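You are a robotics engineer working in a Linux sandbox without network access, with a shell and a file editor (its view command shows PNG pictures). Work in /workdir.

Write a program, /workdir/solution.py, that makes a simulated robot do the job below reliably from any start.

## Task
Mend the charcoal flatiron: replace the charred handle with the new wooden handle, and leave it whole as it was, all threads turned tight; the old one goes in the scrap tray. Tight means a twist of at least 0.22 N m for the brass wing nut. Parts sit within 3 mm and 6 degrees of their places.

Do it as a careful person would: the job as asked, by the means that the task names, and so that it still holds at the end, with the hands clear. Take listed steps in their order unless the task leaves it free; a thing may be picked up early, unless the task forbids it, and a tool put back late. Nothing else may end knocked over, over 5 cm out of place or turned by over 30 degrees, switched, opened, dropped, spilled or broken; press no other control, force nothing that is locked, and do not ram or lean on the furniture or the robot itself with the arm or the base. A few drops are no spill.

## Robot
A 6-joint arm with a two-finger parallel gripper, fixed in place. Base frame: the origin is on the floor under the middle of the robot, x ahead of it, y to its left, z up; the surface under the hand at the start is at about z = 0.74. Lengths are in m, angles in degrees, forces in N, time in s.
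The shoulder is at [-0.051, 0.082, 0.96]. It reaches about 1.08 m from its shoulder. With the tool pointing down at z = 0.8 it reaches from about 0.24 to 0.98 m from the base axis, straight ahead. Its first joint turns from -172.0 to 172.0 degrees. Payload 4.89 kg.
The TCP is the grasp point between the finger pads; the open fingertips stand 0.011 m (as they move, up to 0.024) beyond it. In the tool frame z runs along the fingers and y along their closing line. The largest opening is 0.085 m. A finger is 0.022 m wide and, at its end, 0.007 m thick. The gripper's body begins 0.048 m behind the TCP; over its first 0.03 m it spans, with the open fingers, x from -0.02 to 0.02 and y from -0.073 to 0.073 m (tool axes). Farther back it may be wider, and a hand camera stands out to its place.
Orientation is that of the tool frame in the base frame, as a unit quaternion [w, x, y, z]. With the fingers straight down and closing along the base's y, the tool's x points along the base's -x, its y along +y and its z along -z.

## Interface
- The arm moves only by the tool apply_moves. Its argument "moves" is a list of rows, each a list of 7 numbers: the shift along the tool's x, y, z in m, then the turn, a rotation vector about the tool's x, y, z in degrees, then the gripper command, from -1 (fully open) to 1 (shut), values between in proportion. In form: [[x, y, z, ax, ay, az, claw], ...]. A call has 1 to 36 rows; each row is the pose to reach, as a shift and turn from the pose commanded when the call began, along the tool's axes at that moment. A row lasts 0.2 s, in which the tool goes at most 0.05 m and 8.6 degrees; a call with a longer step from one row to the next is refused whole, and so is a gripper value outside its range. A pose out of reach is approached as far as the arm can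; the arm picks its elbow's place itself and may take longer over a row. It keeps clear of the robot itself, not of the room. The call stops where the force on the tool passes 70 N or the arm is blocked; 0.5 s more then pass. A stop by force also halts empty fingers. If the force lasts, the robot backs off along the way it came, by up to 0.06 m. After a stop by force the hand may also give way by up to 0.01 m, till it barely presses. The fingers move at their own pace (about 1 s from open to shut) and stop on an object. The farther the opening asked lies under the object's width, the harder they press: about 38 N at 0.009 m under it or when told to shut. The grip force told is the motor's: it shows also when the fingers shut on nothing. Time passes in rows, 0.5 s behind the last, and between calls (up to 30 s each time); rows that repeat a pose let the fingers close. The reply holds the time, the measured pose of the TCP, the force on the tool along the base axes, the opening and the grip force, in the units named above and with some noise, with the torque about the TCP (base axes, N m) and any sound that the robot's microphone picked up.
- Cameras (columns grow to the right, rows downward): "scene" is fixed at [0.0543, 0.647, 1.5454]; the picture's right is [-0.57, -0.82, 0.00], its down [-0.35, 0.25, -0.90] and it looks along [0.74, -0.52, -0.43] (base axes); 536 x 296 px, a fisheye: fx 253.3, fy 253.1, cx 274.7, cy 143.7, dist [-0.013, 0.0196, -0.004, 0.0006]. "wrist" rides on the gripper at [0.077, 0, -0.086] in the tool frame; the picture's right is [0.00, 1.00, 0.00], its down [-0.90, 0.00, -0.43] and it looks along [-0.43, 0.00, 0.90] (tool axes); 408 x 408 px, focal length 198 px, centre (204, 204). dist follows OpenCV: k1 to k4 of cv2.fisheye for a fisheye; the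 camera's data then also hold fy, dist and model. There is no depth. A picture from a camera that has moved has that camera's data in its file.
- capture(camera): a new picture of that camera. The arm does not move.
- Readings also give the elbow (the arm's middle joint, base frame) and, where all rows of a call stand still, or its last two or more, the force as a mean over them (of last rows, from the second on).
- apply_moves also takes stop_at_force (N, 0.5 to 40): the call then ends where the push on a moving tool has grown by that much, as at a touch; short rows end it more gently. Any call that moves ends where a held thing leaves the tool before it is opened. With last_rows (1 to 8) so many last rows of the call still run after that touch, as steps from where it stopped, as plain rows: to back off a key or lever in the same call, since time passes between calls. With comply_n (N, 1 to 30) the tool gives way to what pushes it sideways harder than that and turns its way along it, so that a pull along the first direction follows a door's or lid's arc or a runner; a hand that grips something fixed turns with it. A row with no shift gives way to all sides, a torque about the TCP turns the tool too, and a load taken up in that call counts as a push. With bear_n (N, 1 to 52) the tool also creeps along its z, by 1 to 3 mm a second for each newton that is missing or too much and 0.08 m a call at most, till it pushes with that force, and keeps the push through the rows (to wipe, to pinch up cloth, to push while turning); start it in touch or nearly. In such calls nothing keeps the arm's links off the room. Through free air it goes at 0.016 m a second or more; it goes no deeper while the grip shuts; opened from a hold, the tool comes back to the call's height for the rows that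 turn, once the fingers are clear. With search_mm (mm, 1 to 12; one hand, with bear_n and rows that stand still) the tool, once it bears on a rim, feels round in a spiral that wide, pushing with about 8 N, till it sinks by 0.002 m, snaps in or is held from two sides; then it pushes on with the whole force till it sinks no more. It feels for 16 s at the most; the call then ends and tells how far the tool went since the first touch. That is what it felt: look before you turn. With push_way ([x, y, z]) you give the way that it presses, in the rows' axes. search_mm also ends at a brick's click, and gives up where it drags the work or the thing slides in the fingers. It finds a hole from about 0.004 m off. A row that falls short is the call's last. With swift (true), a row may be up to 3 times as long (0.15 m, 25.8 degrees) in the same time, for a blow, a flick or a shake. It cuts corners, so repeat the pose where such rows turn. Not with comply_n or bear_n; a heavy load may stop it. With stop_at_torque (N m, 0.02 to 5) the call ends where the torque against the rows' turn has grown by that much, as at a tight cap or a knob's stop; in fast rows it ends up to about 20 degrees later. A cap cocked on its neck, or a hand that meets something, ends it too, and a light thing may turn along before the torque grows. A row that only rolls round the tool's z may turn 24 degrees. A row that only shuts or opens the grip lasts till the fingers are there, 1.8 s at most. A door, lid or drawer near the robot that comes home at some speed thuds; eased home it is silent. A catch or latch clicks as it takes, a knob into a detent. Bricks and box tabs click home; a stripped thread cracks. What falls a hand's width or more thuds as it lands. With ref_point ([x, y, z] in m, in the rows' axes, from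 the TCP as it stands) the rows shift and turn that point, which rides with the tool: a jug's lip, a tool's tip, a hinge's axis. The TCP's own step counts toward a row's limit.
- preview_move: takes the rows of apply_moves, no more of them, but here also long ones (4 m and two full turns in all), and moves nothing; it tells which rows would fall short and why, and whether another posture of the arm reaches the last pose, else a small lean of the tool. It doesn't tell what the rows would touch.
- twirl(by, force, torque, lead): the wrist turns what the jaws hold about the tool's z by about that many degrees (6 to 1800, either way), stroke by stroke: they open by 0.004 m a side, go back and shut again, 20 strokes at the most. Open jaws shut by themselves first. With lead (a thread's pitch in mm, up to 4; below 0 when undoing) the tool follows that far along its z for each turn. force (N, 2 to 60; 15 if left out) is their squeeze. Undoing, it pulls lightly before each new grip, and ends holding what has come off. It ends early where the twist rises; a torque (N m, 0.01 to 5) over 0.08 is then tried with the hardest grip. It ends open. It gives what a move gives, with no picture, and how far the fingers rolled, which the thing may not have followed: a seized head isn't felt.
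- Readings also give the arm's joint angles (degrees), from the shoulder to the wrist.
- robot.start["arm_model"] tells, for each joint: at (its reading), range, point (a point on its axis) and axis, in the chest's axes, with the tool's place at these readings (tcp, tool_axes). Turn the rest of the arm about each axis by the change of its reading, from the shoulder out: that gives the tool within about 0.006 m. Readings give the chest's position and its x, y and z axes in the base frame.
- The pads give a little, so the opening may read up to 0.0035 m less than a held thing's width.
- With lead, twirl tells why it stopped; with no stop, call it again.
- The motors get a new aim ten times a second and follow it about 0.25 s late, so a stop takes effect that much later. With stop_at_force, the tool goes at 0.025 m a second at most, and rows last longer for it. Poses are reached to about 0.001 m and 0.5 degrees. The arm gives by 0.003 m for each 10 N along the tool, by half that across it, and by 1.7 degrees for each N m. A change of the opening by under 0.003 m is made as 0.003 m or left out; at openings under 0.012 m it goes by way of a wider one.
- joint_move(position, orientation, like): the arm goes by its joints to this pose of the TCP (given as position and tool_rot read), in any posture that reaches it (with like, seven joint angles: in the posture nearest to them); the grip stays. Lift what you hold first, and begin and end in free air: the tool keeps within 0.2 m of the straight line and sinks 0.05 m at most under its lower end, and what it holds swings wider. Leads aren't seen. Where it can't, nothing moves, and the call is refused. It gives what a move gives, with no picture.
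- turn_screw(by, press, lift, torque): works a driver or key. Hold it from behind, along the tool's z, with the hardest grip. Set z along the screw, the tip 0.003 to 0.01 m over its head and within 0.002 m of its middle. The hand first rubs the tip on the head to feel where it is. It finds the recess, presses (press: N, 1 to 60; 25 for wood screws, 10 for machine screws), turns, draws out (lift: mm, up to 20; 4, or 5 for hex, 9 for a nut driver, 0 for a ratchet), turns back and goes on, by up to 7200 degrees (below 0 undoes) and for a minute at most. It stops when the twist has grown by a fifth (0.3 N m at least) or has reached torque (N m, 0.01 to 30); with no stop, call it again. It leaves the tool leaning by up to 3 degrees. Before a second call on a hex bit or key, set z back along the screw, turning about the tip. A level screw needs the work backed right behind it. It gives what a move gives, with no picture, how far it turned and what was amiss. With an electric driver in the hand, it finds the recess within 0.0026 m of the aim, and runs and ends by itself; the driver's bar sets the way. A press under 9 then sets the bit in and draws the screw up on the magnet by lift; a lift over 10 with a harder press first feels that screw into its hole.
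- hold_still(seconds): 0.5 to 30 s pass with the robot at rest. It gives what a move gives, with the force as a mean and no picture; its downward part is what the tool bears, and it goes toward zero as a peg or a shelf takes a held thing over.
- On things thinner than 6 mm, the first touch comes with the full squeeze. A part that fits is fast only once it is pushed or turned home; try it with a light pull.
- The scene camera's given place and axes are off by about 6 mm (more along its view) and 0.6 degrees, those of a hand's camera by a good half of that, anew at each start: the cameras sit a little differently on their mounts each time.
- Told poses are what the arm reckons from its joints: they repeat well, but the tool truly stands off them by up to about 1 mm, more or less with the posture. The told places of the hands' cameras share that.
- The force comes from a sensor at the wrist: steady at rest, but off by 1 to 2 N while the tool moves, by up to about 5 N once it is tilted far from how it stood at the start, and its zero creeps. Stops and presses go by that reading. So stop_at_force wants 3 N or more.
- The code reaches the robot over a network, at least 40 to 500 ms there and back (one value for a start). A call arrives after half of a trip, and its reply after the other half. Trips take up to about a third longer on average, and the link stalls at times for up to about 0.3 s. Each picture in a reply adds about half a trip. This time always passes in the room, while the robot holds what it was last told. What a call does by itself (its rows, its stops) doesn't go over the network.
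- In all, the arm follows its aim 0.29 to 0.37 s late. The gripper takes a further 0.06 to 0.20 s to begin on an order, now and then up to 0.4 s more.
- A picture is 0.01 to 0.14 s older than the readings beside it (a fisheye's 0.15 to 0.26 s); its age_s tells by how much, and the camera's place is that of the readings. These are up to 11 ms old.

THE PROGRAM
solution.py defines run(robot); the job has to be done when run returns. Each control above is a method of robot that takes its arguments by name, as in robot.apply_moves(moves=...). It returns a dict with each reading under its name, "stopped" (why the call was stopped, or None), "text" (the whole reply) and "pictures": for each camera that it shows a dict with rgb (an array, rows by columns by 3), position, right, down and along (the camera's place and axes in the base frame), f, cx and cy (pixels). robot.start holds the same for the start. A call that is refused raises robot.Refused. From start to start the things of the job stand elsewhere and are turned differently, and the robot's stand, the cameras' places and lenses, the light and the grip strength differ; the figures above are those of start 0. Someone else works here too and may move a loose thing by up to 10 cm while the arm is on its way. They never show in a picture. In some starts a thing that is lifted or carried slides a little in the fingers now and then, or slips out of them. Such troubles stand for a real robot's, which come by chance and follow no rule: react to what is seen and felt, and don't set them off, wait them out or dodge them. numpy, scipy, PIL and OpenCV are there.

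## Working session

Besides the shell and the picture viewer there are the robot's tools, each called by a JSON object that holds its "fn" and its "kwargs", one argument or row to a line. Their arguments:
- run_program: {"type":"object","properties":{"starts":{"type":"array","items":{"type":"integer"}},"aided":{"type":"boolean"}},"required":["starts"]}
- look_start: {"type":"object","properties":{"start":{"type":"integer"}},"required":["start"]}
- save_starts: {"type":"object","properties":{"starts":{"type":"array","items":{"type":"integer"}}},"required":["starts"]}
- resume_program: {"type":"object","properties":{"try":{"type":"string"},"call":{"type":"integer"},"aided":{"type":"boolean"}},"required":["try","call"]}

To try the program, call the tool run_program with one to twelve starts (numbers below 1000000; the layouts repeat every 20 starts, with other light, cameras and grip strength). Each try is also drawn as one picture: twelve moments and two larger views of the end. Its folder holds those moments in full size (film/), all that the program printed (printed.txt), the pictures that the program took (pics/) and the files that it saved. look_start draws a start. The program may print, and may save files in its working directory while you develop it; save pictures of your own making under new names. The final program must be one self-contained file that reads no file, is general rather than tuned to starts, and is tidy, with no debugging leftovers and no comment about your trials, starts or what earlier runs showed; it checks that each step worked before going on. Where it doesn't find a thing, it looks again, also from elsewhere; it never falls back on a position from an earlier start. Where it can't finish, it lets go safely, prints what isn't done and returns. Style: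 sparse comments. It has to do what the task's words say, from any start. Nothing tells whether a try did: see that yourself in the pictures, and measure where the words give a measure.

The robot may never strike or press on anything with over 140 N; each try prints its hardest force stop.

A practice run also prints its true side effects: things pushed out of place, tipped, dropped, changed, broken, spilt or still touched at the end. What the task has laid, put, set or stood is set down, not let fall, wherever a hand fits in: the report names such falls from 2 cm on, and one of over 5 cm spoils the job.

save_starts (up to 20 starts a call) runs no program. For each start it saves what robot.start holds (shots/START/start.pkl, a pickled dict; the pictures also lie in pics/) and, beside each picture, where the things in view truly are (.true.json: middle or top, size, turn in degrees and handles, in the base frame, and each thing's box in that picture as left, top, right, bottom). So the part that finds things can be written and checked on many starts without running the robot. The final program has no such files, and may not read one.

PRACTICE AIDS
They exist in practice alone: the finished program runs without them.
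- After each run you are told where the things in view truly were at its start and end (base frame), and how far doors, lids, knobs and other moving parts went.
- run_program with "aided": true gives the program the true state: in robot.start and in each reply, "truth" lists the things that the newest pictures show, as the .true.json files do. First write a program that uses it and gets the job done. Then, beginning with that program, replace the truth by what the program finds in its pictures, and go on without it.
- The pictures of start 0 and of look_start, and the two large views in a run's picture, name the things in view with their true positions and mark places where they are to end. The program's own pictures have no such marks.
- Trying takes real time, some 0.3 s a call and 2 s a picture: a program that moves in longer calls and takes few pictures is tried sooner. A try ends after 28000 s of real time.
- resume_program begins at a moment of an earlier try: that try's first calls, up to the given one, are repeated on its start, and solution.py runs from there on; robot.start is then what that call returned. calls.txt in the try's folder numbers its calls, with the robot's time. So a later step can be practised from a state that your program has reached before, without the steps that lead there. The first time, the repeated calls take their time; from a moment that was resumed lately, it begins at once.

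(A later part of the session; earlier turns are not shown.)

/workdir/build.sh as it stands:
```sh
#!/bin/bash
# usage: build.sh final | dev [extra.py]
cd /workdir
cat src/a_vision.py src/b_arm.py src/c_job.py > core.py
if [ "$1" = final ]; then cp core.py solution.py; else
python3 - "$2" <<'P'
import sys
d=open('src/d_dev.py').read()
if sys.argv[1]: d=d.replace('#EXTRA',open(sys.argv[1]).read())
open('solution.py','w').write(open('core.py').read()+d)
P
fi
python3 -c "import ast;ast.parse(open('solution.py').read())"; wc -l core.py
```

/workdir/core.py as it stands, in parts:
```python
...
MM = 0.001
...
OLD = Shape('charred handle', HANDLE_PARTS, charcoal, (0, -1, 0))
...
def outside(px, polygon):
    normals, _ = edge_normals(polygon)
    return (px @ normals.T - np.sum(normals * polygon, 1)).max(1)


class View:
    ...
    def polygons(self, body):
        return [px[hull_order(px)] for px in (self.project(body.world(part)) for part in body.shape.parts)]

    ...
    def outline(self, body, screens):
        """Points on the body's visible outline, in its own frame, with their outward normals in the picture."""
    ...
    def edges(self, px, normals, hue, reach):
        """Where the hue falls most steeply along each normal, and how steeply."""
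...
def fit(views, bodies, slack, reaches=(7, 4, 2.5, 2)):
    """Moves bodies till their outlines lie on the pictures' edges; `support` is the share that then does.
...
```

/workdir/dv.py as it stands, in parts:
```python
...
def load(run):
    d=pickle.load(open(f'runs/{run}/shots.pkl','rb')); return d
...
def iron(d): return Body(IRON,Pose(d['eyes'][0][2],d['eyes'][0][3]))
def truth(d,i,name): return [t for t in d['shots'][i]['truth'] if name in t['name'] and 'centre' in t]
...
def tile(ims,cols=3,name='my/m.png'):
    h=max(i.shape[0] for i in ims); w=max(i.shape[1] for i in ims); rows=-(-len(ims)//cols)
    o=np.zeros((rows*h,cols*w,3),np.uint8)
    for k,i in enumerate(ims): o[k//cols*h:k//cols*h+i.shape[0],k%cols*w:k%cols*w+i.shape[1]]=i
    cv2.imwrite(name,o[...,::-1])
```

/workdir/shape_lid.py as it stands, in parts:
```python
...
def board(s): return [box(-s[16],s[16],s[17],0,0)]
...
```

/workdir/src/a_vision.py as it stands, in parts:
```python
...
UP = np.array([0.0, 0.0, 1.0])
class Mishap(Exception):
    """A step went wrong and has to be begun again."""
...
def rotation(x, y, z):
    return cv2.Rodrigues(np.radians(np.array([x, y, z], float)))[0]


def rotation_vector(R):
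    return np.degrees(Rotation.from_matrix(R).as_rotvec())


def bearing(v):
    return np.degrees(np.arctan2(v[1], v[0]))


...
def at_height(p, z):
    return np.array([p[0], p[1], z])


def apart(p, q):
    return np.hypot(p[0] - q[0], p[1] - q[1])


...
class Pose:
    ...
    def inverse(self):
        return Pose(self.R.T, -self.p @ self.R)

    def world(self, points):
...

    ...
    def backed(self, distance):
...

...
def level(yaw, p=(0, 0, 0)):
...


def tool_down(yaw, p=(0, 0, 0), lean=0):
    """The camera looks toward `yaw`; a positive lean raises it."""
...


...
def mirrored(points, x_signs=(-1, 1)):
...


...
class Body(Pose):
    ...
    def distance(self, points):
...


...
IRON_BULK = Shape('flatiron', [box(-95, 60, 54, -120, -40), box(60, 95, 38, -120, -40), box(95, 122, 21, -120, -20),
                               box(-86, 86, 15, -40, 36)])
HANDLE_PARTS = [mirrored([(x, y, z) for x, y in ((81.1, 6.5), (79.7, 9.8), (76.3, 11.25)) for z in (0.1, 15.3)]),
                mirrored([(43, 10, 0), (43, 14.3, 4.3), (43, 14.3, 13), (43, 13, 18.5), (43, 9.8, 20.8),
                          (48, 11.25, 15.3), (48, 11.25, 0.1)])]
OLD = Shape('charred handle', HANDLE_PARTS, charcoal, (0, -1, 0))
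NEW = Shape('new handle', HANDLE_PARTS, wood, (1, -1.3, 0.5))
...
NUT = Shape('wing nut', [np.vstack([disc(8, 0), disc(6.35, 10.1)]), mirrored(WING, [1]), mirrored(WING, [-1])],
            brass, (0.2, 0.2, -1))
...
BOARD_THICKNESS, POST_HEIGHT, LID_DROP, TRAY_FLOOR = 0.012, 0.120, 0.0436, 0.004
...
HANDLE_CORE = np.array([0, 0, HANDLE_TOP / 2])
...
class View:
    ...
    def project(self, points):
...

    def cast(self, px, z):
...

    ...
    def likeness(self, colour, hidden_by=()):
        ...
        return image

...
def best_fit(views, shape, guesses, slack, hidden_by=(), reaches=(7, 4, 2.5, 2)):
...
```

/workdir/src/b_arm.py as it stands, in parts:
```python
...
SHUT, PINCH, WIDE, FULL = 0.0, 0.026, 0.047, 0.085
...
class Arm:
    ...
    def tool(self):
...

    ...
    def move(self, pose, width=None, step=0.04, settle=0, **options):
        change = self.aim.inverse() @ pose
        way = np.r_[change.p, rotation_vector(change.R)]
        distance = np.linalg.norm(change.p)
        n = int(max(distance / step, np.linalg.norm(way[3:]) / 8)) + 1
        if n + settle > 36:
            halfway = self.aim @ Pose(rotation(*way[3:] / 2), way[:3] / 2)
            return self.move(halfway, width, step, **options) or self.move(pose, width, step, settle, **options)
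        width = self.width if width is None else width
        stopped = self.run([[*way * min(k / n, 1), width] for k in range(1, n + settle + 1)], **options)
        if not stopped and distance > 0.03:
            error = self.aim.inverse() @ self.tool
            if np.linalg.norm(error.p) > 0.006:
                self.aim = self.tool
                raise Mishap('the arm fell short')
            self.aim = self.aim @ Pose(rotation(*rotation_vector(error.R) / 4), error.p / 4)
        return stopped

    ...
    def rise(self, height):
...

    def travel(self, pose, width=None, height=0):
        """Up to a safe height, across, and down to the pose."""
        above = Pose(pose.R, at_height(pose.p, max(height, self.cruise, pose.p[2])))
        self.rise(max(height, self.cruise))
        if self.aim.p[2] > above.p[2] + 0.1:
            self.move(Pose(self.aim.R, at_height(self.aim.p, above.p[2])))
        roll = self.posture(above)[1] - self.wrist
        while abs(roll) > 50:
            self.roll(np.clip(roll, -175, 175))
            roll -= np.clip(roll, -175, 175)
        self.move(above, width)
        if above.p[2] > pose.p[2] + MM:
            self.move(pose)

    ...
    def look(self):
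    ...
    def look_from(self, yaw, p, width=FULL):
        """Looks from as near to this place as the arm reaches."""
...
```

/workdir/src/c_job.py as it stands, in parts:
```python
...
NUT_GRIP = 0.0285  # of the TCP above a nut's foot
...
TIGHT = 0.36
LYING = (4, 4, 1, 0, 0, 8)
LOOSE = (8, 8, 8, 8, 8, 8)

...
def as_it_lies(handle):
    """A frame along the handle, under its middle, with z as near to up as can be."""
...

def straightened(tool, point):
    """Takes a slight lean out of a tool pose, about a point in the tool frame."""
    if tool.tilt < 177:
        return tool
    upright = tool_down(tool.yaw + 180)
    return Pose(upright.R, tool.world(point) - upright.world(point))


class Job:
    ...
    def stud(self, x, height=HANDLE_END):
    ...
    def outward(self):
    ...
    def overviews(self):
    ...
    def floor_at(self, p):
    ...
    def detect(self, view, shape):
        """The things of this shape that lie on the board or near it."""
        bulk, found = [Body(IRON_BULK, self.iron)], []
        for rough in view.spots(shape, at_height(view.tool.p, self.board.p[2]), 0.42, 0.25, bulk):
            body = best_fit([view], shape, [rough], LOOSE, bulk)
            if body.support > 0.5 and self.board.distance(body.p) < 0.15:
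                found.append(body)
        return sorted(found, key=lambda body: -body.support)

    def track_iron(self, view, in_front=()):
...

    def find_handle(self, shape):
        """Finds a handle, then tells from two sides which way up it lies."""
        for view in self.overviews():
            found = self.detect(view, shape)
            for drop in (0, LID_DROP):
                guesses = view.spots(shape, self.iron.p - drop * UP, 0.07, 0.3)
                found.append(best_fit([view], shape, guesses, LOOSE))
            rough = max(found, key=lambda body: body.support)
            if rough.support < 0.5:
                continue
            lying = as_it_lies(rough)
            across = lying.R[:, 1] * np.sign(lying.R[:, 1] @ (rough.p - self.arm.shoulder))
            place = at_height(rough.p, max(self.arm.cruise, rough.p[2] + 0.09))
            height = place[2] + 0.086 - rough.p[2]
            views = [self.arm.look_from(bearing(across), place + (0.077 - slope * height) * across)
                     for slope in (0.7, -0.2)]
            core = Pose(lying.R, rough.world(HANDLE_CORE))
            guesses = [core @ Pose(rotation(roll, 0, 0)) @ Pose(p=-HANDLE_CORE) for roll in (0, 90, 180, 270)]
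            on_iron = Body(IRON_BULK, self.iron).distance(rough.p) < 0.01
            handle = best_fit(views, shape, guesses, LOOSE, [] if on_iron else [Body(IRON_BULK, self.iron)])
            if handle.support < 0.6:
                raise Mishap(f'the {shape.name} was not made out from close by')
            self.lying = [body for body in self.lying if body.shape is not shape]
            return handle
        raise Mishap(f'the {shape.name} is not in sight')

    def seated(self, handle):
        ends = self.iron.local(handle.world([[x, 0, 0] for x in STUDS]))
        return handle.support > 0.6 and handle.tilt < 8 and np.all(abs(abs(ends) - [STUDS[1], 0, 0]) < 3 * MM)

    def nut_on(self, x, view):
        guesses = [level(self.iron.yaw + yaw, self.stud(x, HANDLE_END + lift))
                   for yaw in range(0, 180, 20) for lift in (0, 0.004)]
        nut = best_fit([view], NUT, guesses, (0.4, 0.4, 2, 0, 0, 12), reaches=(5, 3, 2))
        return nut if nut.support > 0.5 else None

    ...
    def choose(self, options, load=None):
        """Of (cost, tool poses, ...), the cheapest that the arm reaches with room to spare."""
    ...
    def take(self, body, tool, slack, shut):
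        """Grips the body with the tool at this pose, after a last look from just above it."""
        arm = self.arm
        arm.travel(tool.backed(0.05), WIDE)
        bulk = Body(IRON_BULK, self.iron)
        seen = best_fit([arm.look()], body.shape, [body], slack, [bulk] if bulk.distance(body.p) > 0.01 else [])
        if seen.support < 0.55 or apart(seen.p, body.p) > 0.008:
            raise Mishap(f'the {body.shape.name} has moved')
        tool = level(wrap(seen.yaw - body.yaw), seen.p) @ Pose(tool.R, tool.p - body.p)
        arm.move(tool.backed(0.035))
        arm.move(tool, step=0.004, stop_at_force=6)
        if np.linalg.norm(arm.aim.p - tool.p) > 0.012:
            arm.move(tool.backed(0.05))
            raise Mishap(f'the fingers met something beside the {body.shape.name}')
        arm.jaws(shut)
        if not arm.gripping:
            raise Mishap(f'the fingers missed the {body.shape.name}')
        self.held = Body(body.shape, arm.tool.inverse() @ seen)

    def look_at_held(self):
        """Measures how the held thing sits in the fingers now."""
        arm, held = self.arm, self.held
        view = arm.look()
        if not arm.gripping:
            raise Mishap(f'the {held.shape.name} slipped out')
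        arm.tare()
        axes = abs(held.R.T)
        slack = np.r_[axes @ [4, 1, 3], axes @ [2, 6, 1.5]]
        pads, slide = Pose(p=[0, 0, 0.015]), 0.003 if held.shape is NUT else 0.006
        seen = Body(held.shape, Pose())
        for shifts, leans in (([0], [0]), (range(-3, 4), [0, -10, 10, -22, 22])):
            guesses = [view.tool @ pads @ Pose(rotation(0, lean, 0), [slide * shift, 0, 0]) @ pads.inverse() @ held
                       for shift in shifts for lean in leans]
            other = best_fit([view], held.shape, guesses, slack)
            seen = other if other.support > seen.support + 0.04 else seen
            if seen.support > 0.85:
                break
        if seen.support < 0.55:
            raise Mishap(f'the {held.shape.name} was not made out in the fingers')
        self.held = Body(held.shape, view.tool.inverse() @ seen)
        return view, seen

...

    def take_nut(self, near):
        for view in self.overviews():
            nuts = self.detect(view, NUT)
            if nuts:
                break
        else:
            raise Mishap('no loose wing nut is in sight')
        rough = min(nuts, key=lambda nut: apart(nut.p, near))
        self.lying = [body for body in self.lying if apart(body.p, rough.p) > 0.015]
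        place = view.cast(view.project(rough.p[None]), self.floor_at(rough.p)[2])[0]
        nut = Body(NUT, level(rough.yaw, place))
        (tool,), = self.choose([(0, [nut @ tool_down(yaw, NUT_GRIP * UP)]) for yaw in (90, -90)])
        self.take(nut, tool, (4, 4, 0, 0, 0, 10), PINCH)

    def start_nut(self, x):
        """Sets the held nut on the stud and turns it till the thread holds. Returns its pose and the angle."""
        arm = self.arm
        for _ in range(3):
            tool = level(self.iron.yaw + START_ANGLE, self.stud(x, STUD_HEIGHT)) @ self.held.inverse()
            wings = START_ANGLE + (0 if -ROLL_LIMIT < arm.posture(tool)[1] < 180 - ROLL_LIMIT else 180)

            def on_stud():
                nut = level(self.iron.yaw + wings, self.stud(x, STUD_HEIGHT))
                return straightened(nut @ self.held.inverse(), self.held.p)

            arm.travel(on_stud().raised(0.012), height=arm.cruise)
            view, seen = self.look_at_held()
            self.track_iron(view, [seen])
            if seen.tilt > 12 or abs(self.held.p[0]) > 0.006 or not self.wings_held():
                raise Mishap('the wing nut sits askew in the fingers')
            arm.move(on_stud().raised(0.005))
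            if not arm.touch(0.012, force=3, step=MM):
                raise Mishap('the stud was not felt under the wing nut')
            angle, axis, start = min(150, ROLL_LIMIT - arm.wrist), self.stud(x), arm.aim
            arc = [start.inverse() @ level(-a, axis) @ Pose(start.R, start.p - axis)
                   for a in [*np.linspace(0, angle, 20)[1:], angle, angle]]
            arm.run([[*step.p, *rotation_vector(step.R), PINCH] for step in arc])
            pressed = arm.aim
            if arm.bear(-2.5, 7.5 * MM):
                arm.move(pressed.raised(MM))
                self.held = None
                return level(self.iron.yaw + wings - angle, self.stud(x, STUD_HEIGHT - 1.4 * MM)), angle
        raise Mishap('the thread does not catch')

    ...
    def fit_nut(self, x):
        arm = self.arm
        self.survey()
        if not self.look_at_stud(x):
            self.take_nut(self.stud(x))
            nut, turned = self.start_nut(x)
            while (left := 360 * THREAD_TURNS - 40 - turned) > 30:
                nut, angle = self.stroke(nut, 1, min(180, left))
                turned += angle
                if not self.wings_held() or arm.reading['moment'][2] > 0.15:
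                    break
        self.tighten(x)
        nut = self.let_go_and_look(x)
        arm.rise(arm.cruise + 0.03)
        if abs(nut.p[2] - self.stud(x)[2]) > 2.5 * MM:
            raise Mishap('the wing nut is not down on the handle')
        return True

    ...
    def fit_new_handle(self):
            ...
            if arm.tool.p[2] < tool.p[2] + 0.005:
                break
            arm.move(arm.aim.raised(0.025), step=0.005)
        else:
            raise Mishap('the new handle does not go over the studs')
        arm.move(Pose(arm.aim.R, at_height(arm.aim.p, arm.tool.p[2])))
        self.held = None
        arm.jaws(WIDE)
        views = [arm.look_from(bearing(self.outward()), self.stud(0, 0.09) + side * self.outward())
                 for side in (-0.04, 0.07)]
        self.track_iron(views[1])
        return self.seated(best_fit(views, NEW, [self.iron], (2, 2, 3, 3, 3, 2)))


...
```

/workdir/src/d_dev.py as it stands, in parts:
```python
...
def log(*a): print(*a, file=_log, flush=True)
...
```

View /workdir/my/m.png

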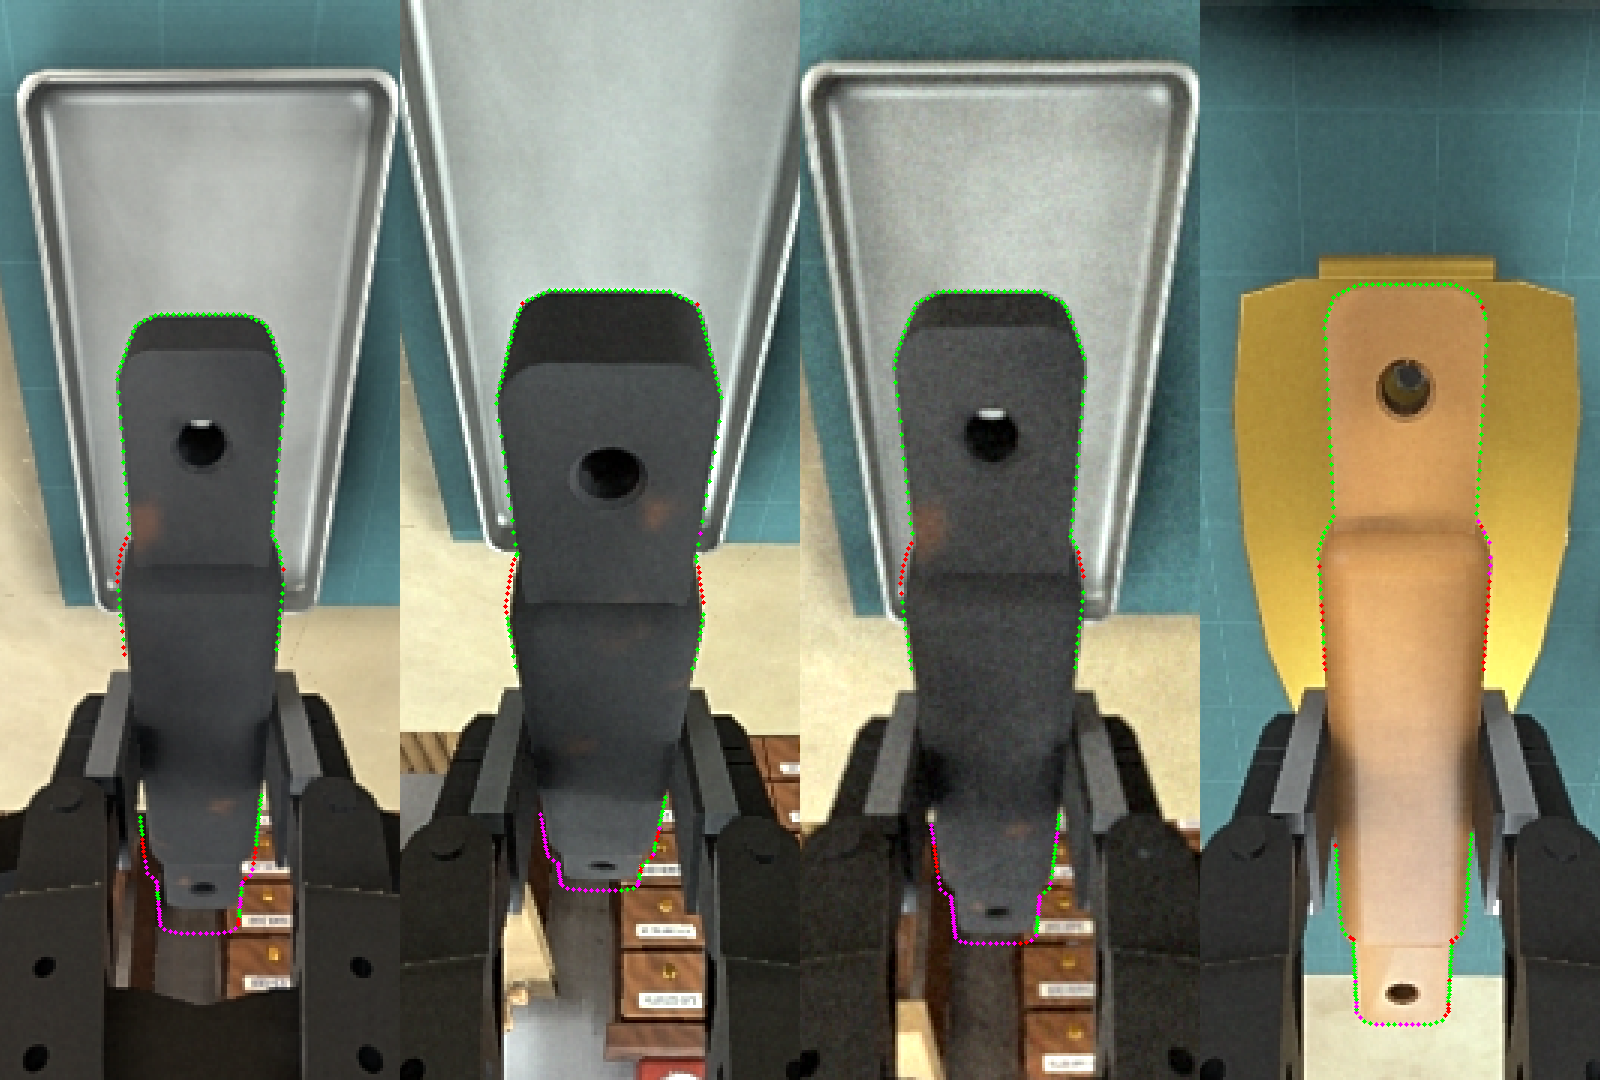

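```bash
cd /workdir && python3 - <<'E'
a=open('src/a_vision.py').read()
a=a.replace("""                mirrored([(43, 10, 0), (43, 14.3, 4.3), (43, 14.3, 13), (43, 13, 18.5), (43, 9.8, 20.8),
                          (48, 11.25, 15.3), (48, 11.25, 0.1)])]""","""                mirrored([(43, 10, 0), (40, 14.2, 4.3), (40, 14.2, 13), (41, 12.8, 18.3), (42, 9.6, 20.8),
                          (46, 11.25, 15.3), (46, 11.25, 0.1)])]""")
open('src/a_vision.py','w').write(a)
c=open('src/c_job.py').read()
def rep(old,new):
    global c
    assert c.count(old)==1,(c.count(old),old)
    c=c.replace(old,new)
rep("LYING = (4, 4, 1, 0, 0, 8)\n","")
rep('''def straightened(''','''def squared(held):
    """The pads turn a thing till one of its axes lies along their closing line."""
    axis = held.R[:, np.argmax(abs(held.R[1]))]
    turn = np.cross(axis, [0, np.sign(axis[1]), 0])
    return Pose(rotation(*np.degrees(turn)) @ held.R, held.p)


def straightened(''')
rep('''        bulk, found = [Body(IRON_BULK, self.iron)], []
        for rough in view.spots(shape, at_height(view.tool.p, self.board.p[2]), 0.42, 0.25, bulk):
            body = best_fit([view], shape, [rough], LOOSE, bulk)
            if body.support > 0.5 and self.board.distance(body.p) < 0.15:
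                found.append(body)
        return sorted(found, key=lambda body: -body.support)
''','''        bulk = [Body(IRON_BULK, self.iron)]
        spots = view.spots(shape, at_height(view.tool.p, self.board.p[2]), 0.42, 0.28, bulk)
        spots = [body for body in spots if self.board.distance(body.p) < 0.15]
        if shape is NUT:
            return spots
        bodies = [best_fit([view], shape, [body], LOOSE, bulk) for body in spots]
        return sorted([body for body in bodies if body.support > 0.45], key=lambda body: -body.support)
''')
i=c.index("    def find_handle(self, shape):"); j=c.index("    def seated(")
c=c[:i]+'''    def examine(self, handle):
        """Looks at a handle from two sides, which tells its pose and which way up it lies."""
        arm, lying = self.arm, as_it_lies(handle)
        across = lying.R[:, 1] * np.sign(lying.R[:, 1] @ (handle.p - arm.shoulder))
        place = at_height(handle.p, max(arm.cruise, handle.p[2] + 0.09))
        camera = (tool_down(bearing(across), place) @ arm.eye).p - handle.p
        views = [arm.look_from(bearing(across), place + slope * camera[2] * across - at_height(camera, 0))
                 for slope in (0.55, -0.2)]
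        core = Pose(lying.R, handle.world(HANDLE_CORE))
        guesses = [core @ Pose(rotation(roll, 0, 0)) @ Pose(p=-HANDLE_CORE) for roll in (0, 90, 180, 270)]
        return best_fit(views, handle.shape, guesses, LOOSE, self.iron_hiding(handle))

    def iron_hiding(self, body):
        bulk = Body(IRON_BULK, self.iron)
        return [bulk] if bulk.distance(body.p) > 0.01 else []

    def find_handle(self, shape):
        """Examines the likeliest places first, looking over the board from ever new sides."""
        tried = []
        for view in self.overviews():
            found = self.detect(view, shape)
            for drop in (0, LID_DROP):
                guesses = view.spots(shape, self.iron.p - drop * UP, 0.07, 0.3)
                found.append(best_fit([view], shape, guesses, LOOSE))
            for rough in sorted(found, key=lambda body: -body.support):
                if rough.support > 0.45 and all(np.linalg.norm(rough.p - p) > 0.02 for p in tried):
                    tried.append(rough.p)
                    handle = self.examine(rough)
                    if handle.support > 0.68:
                        self.lying = [body for body in self.lying if body.shape is not shape]
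                        return handle
        raise Mishap(f'the {shape.name} is not in sight')

'''+c[j:]
rep("return nut if nut.support > 0.5 else None","return nut if nut.support > 0.4 else None")
rep('''        bulk = Body(IRON_BULK, self.iron)
        seen = best_fit([arm.look()], body.shape, [body], slack, [bulk] if bulk.distance(body.p) > 0.01 else [])
''','''        seen = best_fit([arm.look()], body.shape, [body], slack, self.iron_hiding(body))
''')
rep("self.held = Body(body.shape, arm.tool.inverse() @ seen)\n\n    def look_at_held","self.held = Body(body.shape, squared(arm.tool.inverse() @ seen))\n\n    def look_at_held")
rep("slack = np.r_[axes @ [4, 1, 3], axes @ [2, 6, 1.5]]","slack = np.r_[axes @ [4, 1, 3], axes @ [0, 4, 1.5]]")
rep('''            seen = other if other.support > seen.support + 0.04 else seen
            if seen.support > 0.85:
                break
        if seen.support < 0.55:''','''            seen = other if other.support > seen.support + 0.06 else seen
            if seen.support > 0.8:
                break
        if seen.support < 0.48:''')
i=c.index("    def take_nut(self, near):"); j=c.index("    def start_nut(")
c=c[:i]+'''    def nut_grip(self, nut):
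        (tool,), = self.choose([(0, [level(nut.yaw, nut.p) @ tool_down(yaw, NUT_GRIP * UP)]) for yaw in (90, -90)])
        return tool

    def find_nut(self, near):
        """Looks closely at each brass spot in turn, the nearest first."""
        tried = []
        for view in self.overviews():
            for rough in sorted(self.detect(view, NUT), key=lambda nut: apart(nut.p, near)):
                if any(apart(rough.p, p) < 0.015 for p in tried):
                    continue
                tried.append(rough.p)
                self.lying = [body for body in self.lying if apart(body.p, rough.p) > 0.015]
                rough.p = view.cast(view.project(rough.p[None]), self.floor_at(rough.p)[2])[0]
                self.arm.travel(self.nut_grip(rough).backed(0.06), WIDE)
                guesses = [level(yaw, rough.p) for yaw in range(0, 180, 20)]
                nut = best_fit([self.arm.look()], NUT, guesses, (4, 4, 0, 0, 0, 12), self.iron_hiding(rough))
                if nut.support > 0.6:
                    return nut
        raise Mishap('no loose wing nut is in sight')

'''+c[j:]
rep('''            self.take_nut(self.stud(x))
''','''            nut = self.find_nut(self.stud(x))
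            self.take(nut, self.nut_grip(nut), (3, 3, 0, 0, 0, 6), PINCH)
''')
rep('''        views = [arm.look_from(bearing(self.outward()), self.stud(0, 0.09) + side * self.outward())
                 for side in (-0.04, 0.07)]
        self.track_iron(views[1])
        return self.seated(best_fit(views, NEW, [self.iron], (2, 2, 3, 3, 3, 2)))
''','''        return self.seated(self.examine(Body(NEW, self.iron)))
''')
rep("return handle.support > 0.6 and handle.tilt < 8","return handle.support > 0.55 and handle.tilt < 12")
open('src/c_job.py','w').write(c)
b=open('src/b_arm.py').read()
b=b.replace('''        self.rise(max(height, self.cruise))
        if self.aim''','''        change = self.aim.inverse() @ pose
        if np.linalg.norm(change.p) < 0.02 and np.linalg.norm(rotation_vector(change.R)) < 15:
            return self.move(pose, width)
        self.rise(max(height, self.cruise))
        if self.aim''')
open('src/b_arm.py','w').write(b)
E
./build.sh dev; python3 t2.py | grep handle
```

```text
1104 core.py
013_start0 scrap_old_handle.look_at_held s0.63 [0.  0.6 1.3] [ 0.   3.9 -0.5] 0 tool 15.0
013_start0 fit_new_handle.look_at_held s0.80 [-0.2 -0.7 -0.6] [ 0.  -2.1 -0.3] 3 tool 3.1
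013_start1 scrap_old_handle.look_at_held s0.85 [ 0.4  0.3 -1.3] [ 0.   1.9 -0.4] 0 tool 0.2
013_start1 fit_new_handle.look_at_held s0.77 [-0.3  0.5 -1.1] [ 0.   2.  -0.2] 0 tool 0.3
013_start7 scrap_old_handle.look_at_held s0.67 [0.4 1.3 0.4] [ 0.  -1.7  0.2] 0 tool 24.8
013_start7 fit_new_handle.look_at_held s0.71 [ 0.5  0.6 -1.4] [ 0.  -0.7  0.6] 0 tool 0.3
013_start14 scrap_old_handle.look_at_held s0.63 [ 0.3  0.7 -0.4] [ 0.   0.6 -0.1] 0 tool 15.0
013_start14 fit_new_handle.look_at_held s0.66 [ 0.5  0.1 -0.4] [ 0.  -1.  -0.2] 0 tool 0.3
```

```bash
cd /workdir && cat > t3.py <<'E'
from dv import *
import core
data=[]
for run in ('013_start0','013_start1','013_start7','013_start14'):
    d=load(run)
    for i,s in enumerate(d['shots']):
        tag=s['tag']
        if 'handle' in tag and 'survey' not in tag:
            name,shape=('charred',OLD) if 'scrap' in tag else ('new',NEW)
            v=view(d,i); t=truth(d,i,name)[0]
            if t['tilt']>1: continue
            data.append([v,shape,level(t['yaw'],np.array(t['centre'])-[0,0,.0104]),tag])
def parts(P):
    return [mirrored([(x, y, z) for x, y in ((P[0], P[1]), (P[2], P[3]), (P[4], P[5])) for z in (P[6], P[7])])*MM,
      mirrored([(P[8],P[9],0),(P[10],P[11],P[12]),(P[13],P[11],P[14]),(P[15],P[16],P[17]),(P[18],P[19],P[20]),(P[21],P[5],P[7]),(P[22],P[5],P[6])])*MM]
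P=np.array([81.1,6.5,79.7,9.8,76.3,11.25,0.1,15.3, 43,10, 43,14.3,4.3, 43,13, 43,13,18.5, 43,9.8,20.8, 48,48])
P0=P.copy()
for it in range(5):
    OLD.parts=NEW.parts=parts(P)
    B=[];sup=[]
    for v,shape,pose,tag in data:
        b=Body(shape,pose); fit([v],[b],{b:(1,1,1,0.01,0.01,0.5)},(3,2,2)); B.append(b); sup.append(b.support)
    print(it,np.mean(sup).round(3),np.round(P,1).tolist())
    if it in(0,4): print(np.round(sup,2))
    M=[]
    for (v,shape,pose,tag),b in zip(data,B):
        p,n=v.outline(b,v.screens); f,s=v.edges(v.project(b.world(p)),n,shape.hue,2); M.append((v,b,f[s>14]))
    def res(P):
        OLD.parts=NEW.parts=parts(P); r=[]
        for v,b,f in M:
            r.append(np.min([outside(f,q) for q in v.polygons(b)],0))
        return np.concatenate(r)
    for k in range(3):
        r=res(P); J=np.column_stack([(res(P+0.05*e)-r)/0.05 for e in np.eye(len(P))]); W=J.T/(1+(r/0.5)**2)
        P=P-np.linalg.solve(W@J+3*np.eye(len(P)),W@r+0.5*(P-P0))
E
time python3 t3.py
```

```text
0 0.837 [81.1, 6.5, 79.7, 9.8, 76.3, 11.2, 0.1, 15.3, 43.0, 10.0, 43.0, 14.3, 4.3, 43.0, 13.0, 43.0, 13.0, 18.5, 43.0, 9.8, 20.8, 48.0, 48.0]
[0.95 0.79 0.86 0.63 0.92 0.85 0.85 0.97 0.43 0.94 0.93 0.78 0.96 0.87
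 0.92 0.94 0.94 0.98 0.76 0.93 0.94 0.97 0.83 0.82 0.55 0.88 0.92 0.93
 0.97 0.67 0.57 0.84 0.93 0.8  0.81 0.59 0.89 0.76 0.96 0.95 0.76 0.58
 0.85]
1 0.871 [81.1, 6.9, 79.7, 9.7, 76.9, 11.0, 0.2, 15.3, 43.0, 10.0, 42.2, 14.1, 4.4, 42.9, 13.8, 43.1, 13.2, 17.8, 43.5, 10.1, 21.1, 48.2, 48.4]
2 0.874 [81.1, 7.0, 79.7, 9.7, 77.0, 11.0, 0.2, 15.3, 43.0, 10.0, 41.6, 14.1, 4.5, 43.1, 14.2, 42.9, 13.2, 17.7, 43.8, 10.5, 20.7, 48.2, 48.9]
3 0.873 [81.1, 7.0, 79.6, 9.7, 77.0, 11.0, 0.3, 15.3, 43.0, 10.0, 41.6, 14.0, 4.6, 43.0, 14.3, 42.8, 13.2, 17.7, 43.7, 10.5, 20.6, 48.1, 49.1]
4 0.872 [81.1, 7.0, 79.6, 9.7, 77.0, 11.0, 0.3, 15.3, 43.0, 10.0, 41.7, 14.0, 4.6, 43.0, 14.4, 42.7, 13.2, 17.7, 43.7, 10.7, 20.4, 48.1, 49.1]
[0.96 0.89 0.92 0.73 0.92 0.85 0.85 0.96 0.71 0.96 0.95 0.86 0.98 0.96
 0.93 0.94 0.93 0.97 0.84 0.92 0.95 0.97 0.85 0.86 0.71 0.91 0.92 0.93
 0.96 0.73 0.53 0.87 0.95 0.9  0.9  0.67 0.9  0.69 0.96 0.95 0.82 0.61
 0.9 ]
real	0m3.895s
user	0m5.388s
sys	0m0.168s
```

```bash
cd /workdir && python3 - <<'E'
a=open('src/a_vision.py').read()
i=a.index("HANDLE_PARTS = "); j=a.index("OLD = Shape")
a=a[:i]+"""HANDLE_PARTS = [mirrored([(x, y, z) for x, y in ((81.1, 7), (79.7, 9.7), (77, 11)) for z in (0.2, 15.3)]),
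                mirrored([(43, 10, 0), (41.6, 14.05, 4.5), (43, 14.05, 14.2), (43, 13.2, 17.7), (43.7, 10.5, 20.6),
                          (48.2, 11, 15.3), (48.9, 11, 0.2)])]
"""+a[j:]
open('src/a_vision.py','w').write(a)
E
./build.sh dev; python3 t2.py | grep handle
```

```text
1104 core.py
013_start0 scrap_old_handle.look_at_held s0.73 [-0.4  0.8 -1.5] [ 0.  -0.1 -0.1] 0 tool 15.0
013_start0 fit_new_handle.look_at_held s0.82 [-0.2 -0.8 -0.4] [ 0.  -0.6 -0.4] 3 tool 3.1
013_start1 scrap_old_handle.look_at_held s0.97 [ 0.4  0.4 -1.4] [ 0.   0.3 -0.4] 0 tool 0.2
013_start1 fit_new_handle.look_at_held s0.84 [-0.3  0.5 -1.1] [ 0.   0.2 -0.2] 0 tool 0.3
013_start7 scrap_old_handle.look_at_held s0.72 [ 0.4  1.3 -0.3] [ 0.  -0.8  0.2] 0 tool 24.8
013_start7 fit_new_handle.look_at_held s0.76 [ 0.4  0.7 -0.4] [0.  0.1 0.6] 0 tool 0.3
013_start14 scrap_old_handle.look_at_held s0.67 [ 0.2  0.6 -0.5] [ 0.  -0.5  0. ] 0 tool 15.0
013_start14 fit_new_handle.look_at_held s0.82 [0.4 0.  0.1] [ 0.   0.1 -0.2] 0 tool 0.3
```

{"fn": "run_program", "kwargs": {
  "starts": [2,3,5,6,8,15,16,18],
  "aided": true
}}

```text
start 2: the program ran to its end; ended at 772 s after 454 calls; force stops 0; side effects: none; picture: runs/014_start2/film.png
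truly, at the start (base frame, m): new wooden handle middle [0.099, 0.731, 0.762], turned -7.0 degrees; brass wing nut middle [0.308, 0.655, 0.897], turned 0.0 degrees; brass wing nut middle [0.444, 0.655, 0.897], turned 0.0 degrees; charred handle middle [0.376, 0.655, 0.882], turned 0.0 degrees; scrap top [0.605, 0.65, 0.756], turned 0.0 degrees
truly, at the end (base frame, m): new wooden handle middle [0.376, 0.655, 0.882], turned 0.0 degrees; brass wing nut middle [0.321, 0.546, 0.775], turned -2.0 degrees; brass wing nut middle [0.321, 0.546, 0.761], turned -1.0 degrees; charred handle middle [0.603, 0.649, 0.766], turned -90.0 degrees; scrap top [0.605, 0.65, 0.756], turned 0.0 degrees; charcoal flatiron middle [0.363, 0.655, 0.823], turned 0.0 degrees; teal work board middle [0.37, 0.645, 0.746], turned 0.0 degrees
While screwing a wing nut on tight: no loose wing nut is in sight
While screwing a wing nut on tight: no loose wing nut is in sight
While screwing a wing nut on tight: no loose wing nut is in sight
While screwing a wing nut on tight: no loose wing nut is in sight
While screwing a wing nut on tight: no loose wing nut is in sight
While screwing a wing nut on tight: no loose wing nut is in sight
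While screwing a wing nut on tight: no loose wing nut is in sight
Not done: screwing a wing nut on tight; screwing a wing nut on tight
t 772.4

start 3: the program ran to its end; ended at 612 s after 356 calls; force stops 0; side effects: none; picture: runs/014_start3/film.png
truly, at the start (base frame, m): new wooden handle middle [0.118, 0.757, 0.762], turned -125.0 degrees; brass wing nut middle [0.308, 0.655, 0.897], turned 0.0 degrees; brass wing nut middle [0.444, 0.655, 0.897], turned 0.0 degrees; charred handle middle [0.376, 0.655, 0.882], turned 0.0 degrees; scrap top [0.605, 0.65, 0.756], turned 0.0 degrees; charcoal flatiron middle [0.363, 0.655, 0.823], turned 0.0 degrees; teal work board middle [0.37, 0.645, 0.746], turned 0.0 degrees
truly, at the end (base frame, m): 
While fitting the new handle: the new handle has moved
While fitting the new handle: stopped in row 8: the held thing left the tool; the commanded pose is now the measured one
While fitting the new handle: the new handle is not in sight
While fitting the new handle: the new handle is not in sight
While fitting the new handle: the new handle is not in sight
While fitting the new handle: the new handle is not in sight
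While fitting the new handle: the new handle is not in sight
Not done: fitting the new handle; screwing a wing nut on tight; screwing a wing nut on tight
t 612.5

start 5: the program ran to its end; ended at 736 s after 468 calls; force stops 0; side effects: none; picture: runs/014_start5/film.png
truly, at the start (base frame, m): new wooden handle middle [0.069, 0.74, 0.762], turned -135.0 degrees; brass wing nut middle [0.258, 0.755, 0.897], turned 0.0 degrees; brass wing nut middle [0.394, 0.755, 0.897], turned 0.0 degrees; charred handle middle [0.326, 0.755, 0.882], turned 0.0 degrees; scrap top [0.555, 0.75, 0.756], turned 0.0 degrees
truly, at the end (base frame, m): new wooden handle middle [0.326, 0.755, 0.882], turned 0.0 degrees; brass wing nut middle [0.296, 0.646, 0.775], turned -1.0 degrees; brass wing nut middle [0.297, 0.646, 0.761], turned 1.0 degrees; charred handle middle [0.554, 0.752, 0.766], turned -90.0 degrees; scrap top [0.555, 0.75, 0.756], turned 0.0 degrees; charcoal flatiron middle [0.313, 0.755, 0.823], turned 0.0 degrees; teal work board middle [0.32, 0.745, 0.746], turned 0.0 degrees
While taking a wing nut off: stopped in row 1: the held thing left the tool; the commanded pose is now the measured one
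While screwing a wing nut on tight: no loose wing nut is in sight
While screwing a wing nut on tight: no loose wing nut is in sight
While screwing a wing nut on tight: no loose wing nut is in sight
While screwing a wing nut on tight: no loose wing nut is in sight
While screwing a wing nut on tight: no loose wing nut is in sight
While screwing a wing nut on tight: no loose wing nut is in sight
While screwing a wing nut on tight: no loose wing nut is in sight
Not done: screwing a wing nut on tight; screwing a wing nut on tight
t 736.1

start 6: the program ran to its end; ended at 766 s after 338 calls; force stops 0; side effects: none; picture: runs/014_start6/film.png
truly, at the start (base frame, m): new wooden handle middle [0.688, 0.116, 0.762], turned 36.0 degrees; brass wing nut middle [0.645, 0.308, 0.897], turned 90.0 degrees; brass wing nut middle [0.645, 0.444, 0.897], turned 90.0 degrees; charred handle middle [0.645, 0.376, 0.882], turned 90.0 degrees; scrap top [0.65, 0.605, 0.756], turned 90.0 degrees
truly, at the end (base frame, m): new wooden handle middle [0.646, 0.377, 0.882], turned -90.0 degrees; brass wing nut middle [0.645, 0.308, 0.897], turned -87.0 degrees; brass wing nut middle [0.645, 0.444, 0.897], turned 92.0 degrees; charred handle middle [0.649, 0.606, 0.766], turned 0.0 degrees; scrap top [0.65, 0.605, 0.756], turned 90.0 degrees; charcoal flatiron middle [0.645, 0.363, 0.823], turned 90.0 degrees; teal work board middle [0.655, 0.37, 0.746], turned 90.0 degrees; scrap tray middle [0.65, 0.605, 0.764], turned 90.0 degrees
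The flatiron is mended.
t 766.1

start 8: the program ran to its end; ended at 717 s after 345 calls; force stops 0; side effects: none; picture: runs/014_start8/film.png
truly, at the start (base frame, m): new wooden handle middle [0.597, 0.046, 0.762], turned 40.0 degrees; brass wing nut middle [0.645, 0.308, 0.897], turned 90.0 degrees; brass wing nut middle [0.645, 0.444, 0.897], turned 90.0 degrees; charred handle middle [0.645, 0.376, 0.882], turned 90.0 degrees; scrap top [0.65, 0.605, 0.756], turned 90.0 degrees
truly, at the end (base frame, m): new wooden handle middle [0.646, 0.376, 0.882], turned -90.0 degrees; brass wing nut middle [0.554, 0.201, 0.761], turned 0.0 degrees; brass wing nut middle [0.616, 0.223, 0.761], turned 77.0 degrees; charred handle middle [0.648, 0.604, 0.766], turned 0.0 degrees; scrap top [0.65, 0.605, 0.756], turned 90.0 degrees; charcoal flatiron middle [0.645, 0.362, 0.823], turned 90.0 degrees; teal work board middle [0.655, 0.37, 0.746], turned 90.0 degrees; scrap tray middle [0.65, 0.605, 0.764], turned 90.0 degrees
While fitting the new handle: the new handle is not in sight
While screwing a wing nut on tight: the wing nut has moved
While screwing a wing nut on tight: the fingers met something beside the wing nut
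While screwing a wing nut on tight: the arm fell short
While screwing a wing nut on tight: the fingers met something beside the wing nut
While screwing a wing nut on tight: the arm fell short
While screwing a wing nut on tight: the fingers met something beside the wing nut
While screwing a wing nut on tight: the arm fell short
Not done: screwing a wing nut on tight; screwing a wing nut on tight
t 716.6

start 15: the program ran to its end; ended at 813 s after 417 calls; force stops 0; side effects: none; picture: runs/014_start15/film.png
truly, at the start (base frame, m): new wooden handle middle [0.601, 0.046, 0.762], turned 112.0 degrees; brass wing nut middle [0.645, 0.208, 0.897], turned 90.0 degrees; charred handle middle [0.645, 0.276, 0.882], turned 90.0 degrees; scrap top [0.65, 0.505, 0.756], turned 90.0 degrees; charcoal flatiron middle [0.645, 0.262, 0.823], turned 90.0 degrees; teal work board middle [0.655, 0.27, 0.746], turned 90.0 degrees
truly, at the end (base frame, m): new wooden handle middle [0.744, 0.063, 0.833], turned 146.0 degrees; brass wing nut middle [0.656, 0.099, 0.761], turned 179.0 degrees; brass wing nut middle [0.555, 0.173, 0.761], turned 90.0 degrees; charred handle middle [0.649, 0.505, 0.766], turned 0.0 degrees; scrap top [0.65, 0.505, 0.756], turned 90.0 degrees; charcoal flatiron middle [0.645, 0.262, 0.823], turned 90.0 degrees; teal work board middle [0.655, 0.27, 0.746], turned 90.0 degrees
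While fitting the new handle: the new handle has moved
While fitting the new handle: the new handle has moved
While fitting the new handle: the new handle has moved
While fitting the new handle: the new handle has moved
While fitting the new handle: the new handle has moved
While fitting the new handle: the new handle is not in sight
While fitting the new handle: the new handle is not in sight
Not done: fitting the new handle; screwing a wing nut on tight; screwing a wing nut on tight
t 813.2

start 16: the program ran to its end; ended at 771 s after 392 calls; force stops 0; side effects: none; picture: runs/014_start16/film.png
truly, at the start (base frame, m): new wooden handle middle [0.687, 0.066, 0.762], turned 115.0 degrees; brass wing nut middle [0.645, 0.308, 0.897], turned 90.0 degrees; brass wing nut middle [0.645, 0.444, 0.897], turned 90.0 degrees; charred handle middle [0.645, 0.376, 0.882], turned 90.0 degrees; scrap top [0.65, 0.605, 0.756], turned 90.0 degrees; charcoal flatiron middle [0.645, 0.362, 0.823], turned 90.0 degrees; teal work board middle [0.655, 0.37, 0.746], turned 90.0 degrees
truly, at the end (base frame, m): new wooden handle middle [0.741, 0.16, 0.833], turned -32.0 degrees; brass wing nut middle [0.553, 0.177, 0.761], turned -1.0 degrees; brass wing nut middle [0.553, 0.25, 0.761], turned 91.0 degrees; charred handle middle [0.648, 0.605, 0.766], turned 0.0 degrees; scrap top [0.65, 0.605, 0.756], turned 90.0 degrees; charcoal flatiron middle [0.645, 0.363, 0.823], turned 90.0 degrees; teal work board middle [0.655, 0.37, 0.746], turned 90.0 degrees
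While fitting the new handle: the new handle has moved
While fitting the new handle: the arm fell short
While fitting the new handle: the new handle is not in sight
While fitting the new handle: the new handle is not in sight
While fitting the new handle: the new handle is not in sight
While fitting the new handle: the new handle is not in sight
While fitting the new handle: the new handle is not in sight
Not done: fitting the new handle; screwing a wing nut on tight; screwing a wing nut on tight
t 770.5

start 18: the program ran to its end; ended at 2553 s after 1677 calls; force stops 0; side effects: none; picture: runs/014_start18/film.png
truly, at the start (base frame, m): new wooden handle middle [0.212, 0.681, 0.762], turned 124.0 degrees; brass wing nut middle [0.408, 0.705, 0.897], turned 0.0 degrees; charred handle middle [0.476, 0.705, 0.882], turned 0.0 degrees; scrap top [0.705, 0.7, 0.756], turned 0.0 degrees
truly, at the end (base frame, m): new wooden handle middle [0.481, 0.711, 0.882], turned 0.0 degrees; brass wing nut middle [0.426, 0.617, 0.759], turned 42.0 degrees; brass wing nut middle [0.409, 0.598, 0.759], turned 70.0 degrees; charred handle middle [0.708, 0.71, 0.766], turned 90.0 degrees; scrap top [0.709, 0.706, 0.756], turned 0.0 degrees; charcoal flatiron middle [0.467, 0.711, 0.823], turned 0.0 degrees; teal work board middle [0.474, 0.701, 0.746], turned 0.0 degrees
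While fitting the new handle: stopped in row 8: the held thing left the tool; the commanded pose is now the measured one
While fitting the new handle: stopped in row 5: the held thing left the tool; the commanded pose is now the measured one
While putting a thing down: nothing was felt under the held thing
While putting a thing down: the arm fell short
While screwing a wing nut on tight: no loose wing nut is in sight
While screwing a wing nut on tight: no loose wing nut is in sight
While screwing a wing nut on tight: no loose wing nut is in sight
While screwing a wing nut on tight: no loose wing nut is in sight
While screwing a wing nut on tight: no loose wing nut is in sight
While screwing a wing nut on tight: no loose wing nut is in sight
While screwing a wing nut on tight: no loose wing nut is in sight
Not done: screwing a wing nut on tight; screwing a wing nut on tight
t 2553.4
```

```bash
cd /workdir; cat > lg.sh <<'E'
#!/bin/bash
# lg.sh run from to
sed -e 's/<lambda>\.//; s/\.look_from//; s/\.overviews//; s/\.overview//; s/ | tray.*//; s/the commanded pose is now the measured one//' runs/$1/log.txt | grep -n "" | sed -n "$2,$3p" | grep -v "work board" | cut -c1-${4:-170}
E
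chmod +x lg.sh; for s in 2 5; do grep -n -E "put_aside.set_down.jaws|MISHAP" runs/014_start$s/log.txt | cut -c1-150 | head -4; done; ./lg.sh 014_start2 84 100; cat > t1.py <<'E'
from dv import *
ims=[]
for run in ('014_start2','014_start5','014_start6','014_start8'):
    d=load(run)
    idx=[i for i,s in enumerate(d['shots']) if 'remove_nut.survey' in s['tag']][-1]
    v=view(d,idx); ir=iron(d)
    print([(np.round(b.p,3),b.yaw) for b in v.spots(NUT,at_height(v.tool.p,.752),.42,0.15,[Body(IRON_BULK,ir)])], [t['centre'] for t in truth(d,idx,'nut')])
    ims.append(np.clip(v.rgb,0,255).astype(np.uint8)); ims.append(np.dstack([np.uint8(255*v.likeness(brass,[Body(IRON_BULK,ir)]))]*3))
tile(ims,4)
E
python3 t1.py
```

```text
87:#83 t179 <lambda>.remove_nut.put_aside.set_down.jaws p[321.1 545.5 777.6] y91.0 l1.0 j-40 F[-0.6  0.1  0.3] M-0.01 o47.3 g0
145:#136 t317 <lambda>.remove_nut.put_aside.set_down.jaws p[321.1 545.6 792.1] y91.5 l0.5 j-40 F[-0.3 -0.3 -0.1] M0.0 o47.3 g0
264:!!!! MISHAP fit_nut no loose wing nut is in sight
297:!!!! MISHAP fit_nut no loose wing nut is in sight
87:!!!! MISHAP remove_nut stopped in row 1: the held thing left the tool; the commanded pose is now the measured one
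162:#149 t320 <lambda>.remove_nut.put_aside.set_down.jaws p[295.3 646.2 793.3] y91.8 l0.2 j-33 F[ 1.5 -0.2  0.1] M0.01 o47.2 g0
282:!!!! MISHAP fit_nut no loose wing nut is in sight
315:!!!! MISHAP fit_nut no loose wing nut is in sight
84:#80 t175 remove_nut.put_aside.set_down.touch.move p[320.9 545.6 778.7] y91.0 l0.9 j-40 F[-0.4  0.5  0.3] M0.0 o35.7 g37 stopped in row 11: force
85:#81 t176 remove_nut.put_aside.set_down.touch.bear.move p[320.9 545.6 778.6] y91.0 l1.0 j-40 F[-0.7 -0.3  2.4] M-0.01 o35.7 g36
86:#82 t177 remove_nut.put_aside.set_down.move p[320.9 545.6 778.6] y91.0 l1.0 j-40 F[-1.  -0.3  2.3] M0.0 o35.7 g36
87:#83 t179 remove_nut.put_aside.set_down.jaws p[321.1 545.5 777.6] y91.0 l1.0 j-40 F[-0.6  0.1  0.3] M-0.01 o47.3 g0
88:#84 t181 remove_nut.put_aside.set_down.move p[321.4 544.2 847.7] y91.0 l1.0 j-40 F[-0.7  0.1 -0.6] M-0.03 o47.3 g0
89:#85 t182 remove_nut.survey.travel.rise.move p[321.3 544.7 952.1] y91.0 l1.0 j-40 F[-0.6 -0.2  0. ] M0.0 o47.3 g0
90:#86 t184 remove_nut.survey.travel.move p[ 375.8  625.4 1039.5] y90.0 l0.2 j-38 F[-0.2 -0.3 -0.1] M-0.03 o85.1 g0
91:#88 SHOT 11 remove_nut.survey.look
93:      fit new handle p[ 96.  732.7 750.4] y171.0 t8.9 s0.59  TRUE d[-4.4  0.9 -1.4] y-6.0 t0
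94:      iron flatiron p[375.8 654.8 871.7] y-180.0 t0.0 s0.92  TRUE d[ 0.  -0.3  2.9] y0.0 t0
95:#89 t188 remove_nut.look_at_stud.travel.move p[307.4 655.4 951.1] y90.0 l0.4 j-32 F[-0.5 -0.1 -0.1] M-0.03 o47.3 g0
96:#90 t190 remove_nut.look_at_stud.travel.move p[307.8 654.9 942. ] y90.0 l0.2 j-32 F[-0.8  0.3  0.3] M0.0 o47.3 g0
97:#92 SHOT 12 remove_nut.look_at_stud.look
98:      iron flatiron p[376.  655.1 871.7] y179.9 t0.0 s0.90  TRUE d[0.2 0.1 2.9] y0.0 t0
99:      fit wing nut p[308.1 654.8 887. ] y-0.8 t0.0 s0.74  TRUE d[ 0.1 -0.2 -1.1] y0.0 t0
100:#93 t196 remove_nut.stroke p[308.4 655.1 916.6] y63.3 l0.1 j-5 F[-0.8 -0.4  2.3] M-0.05 o13.6 g37
[(array([0.347, 1.01 , 0.752]), np.float64(105.00000000000001)), (array([0.41 , 1.011, 0.752]), np.float64(75.0)), (array([0.223, 1.007, 0.752]), np.float64(105.00000000000001)), (array([0.284, 1.006, 0.752]), np.float64(65.0))] [[0.308, 0.655, 0.897], [0.321, 0.546, 0.761]]
[(array([0.299, 1.111, 0.752]), np.float64(155.0)), (array([0.174, 1.111, 0.752]), np.float64(115.0)), (array([0.237, 1.112, 0.752]), np.float64(155.0)), (array([0.363, 1.111, 0.752]), np.float64(25.000000000000004))] [[0.258, 0.755, 0.897], [0.298, 0.646, 0.761]]
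[(array([0.554, 0.276, 0.752]), np.float64(115.0)), (array([0.727, 0.155, 0.752]), np.float64(35.0)), (array([0.668, 0.113, 0.752]), np.float64(35.0)), (array([0.683, 0.124, 0.752]), np.float64(35.0))] [[0.645, 0.308, 0.897], [0.555, 0.274, 0.761]]
[(array([0.554, 0.276, 0.752]), np.float64(155.0)), (array([0.638, 0.084, 0.752]), np.float64(35.0)), (array([0.572, 0.04 , 0.752]), np.float64(35.0)), (array([0.623, 0.074, 0.752]), np.float64(35.0))] [[0.645, 0.308, 0.897], [0.554, 0.274, 0.761]]
```

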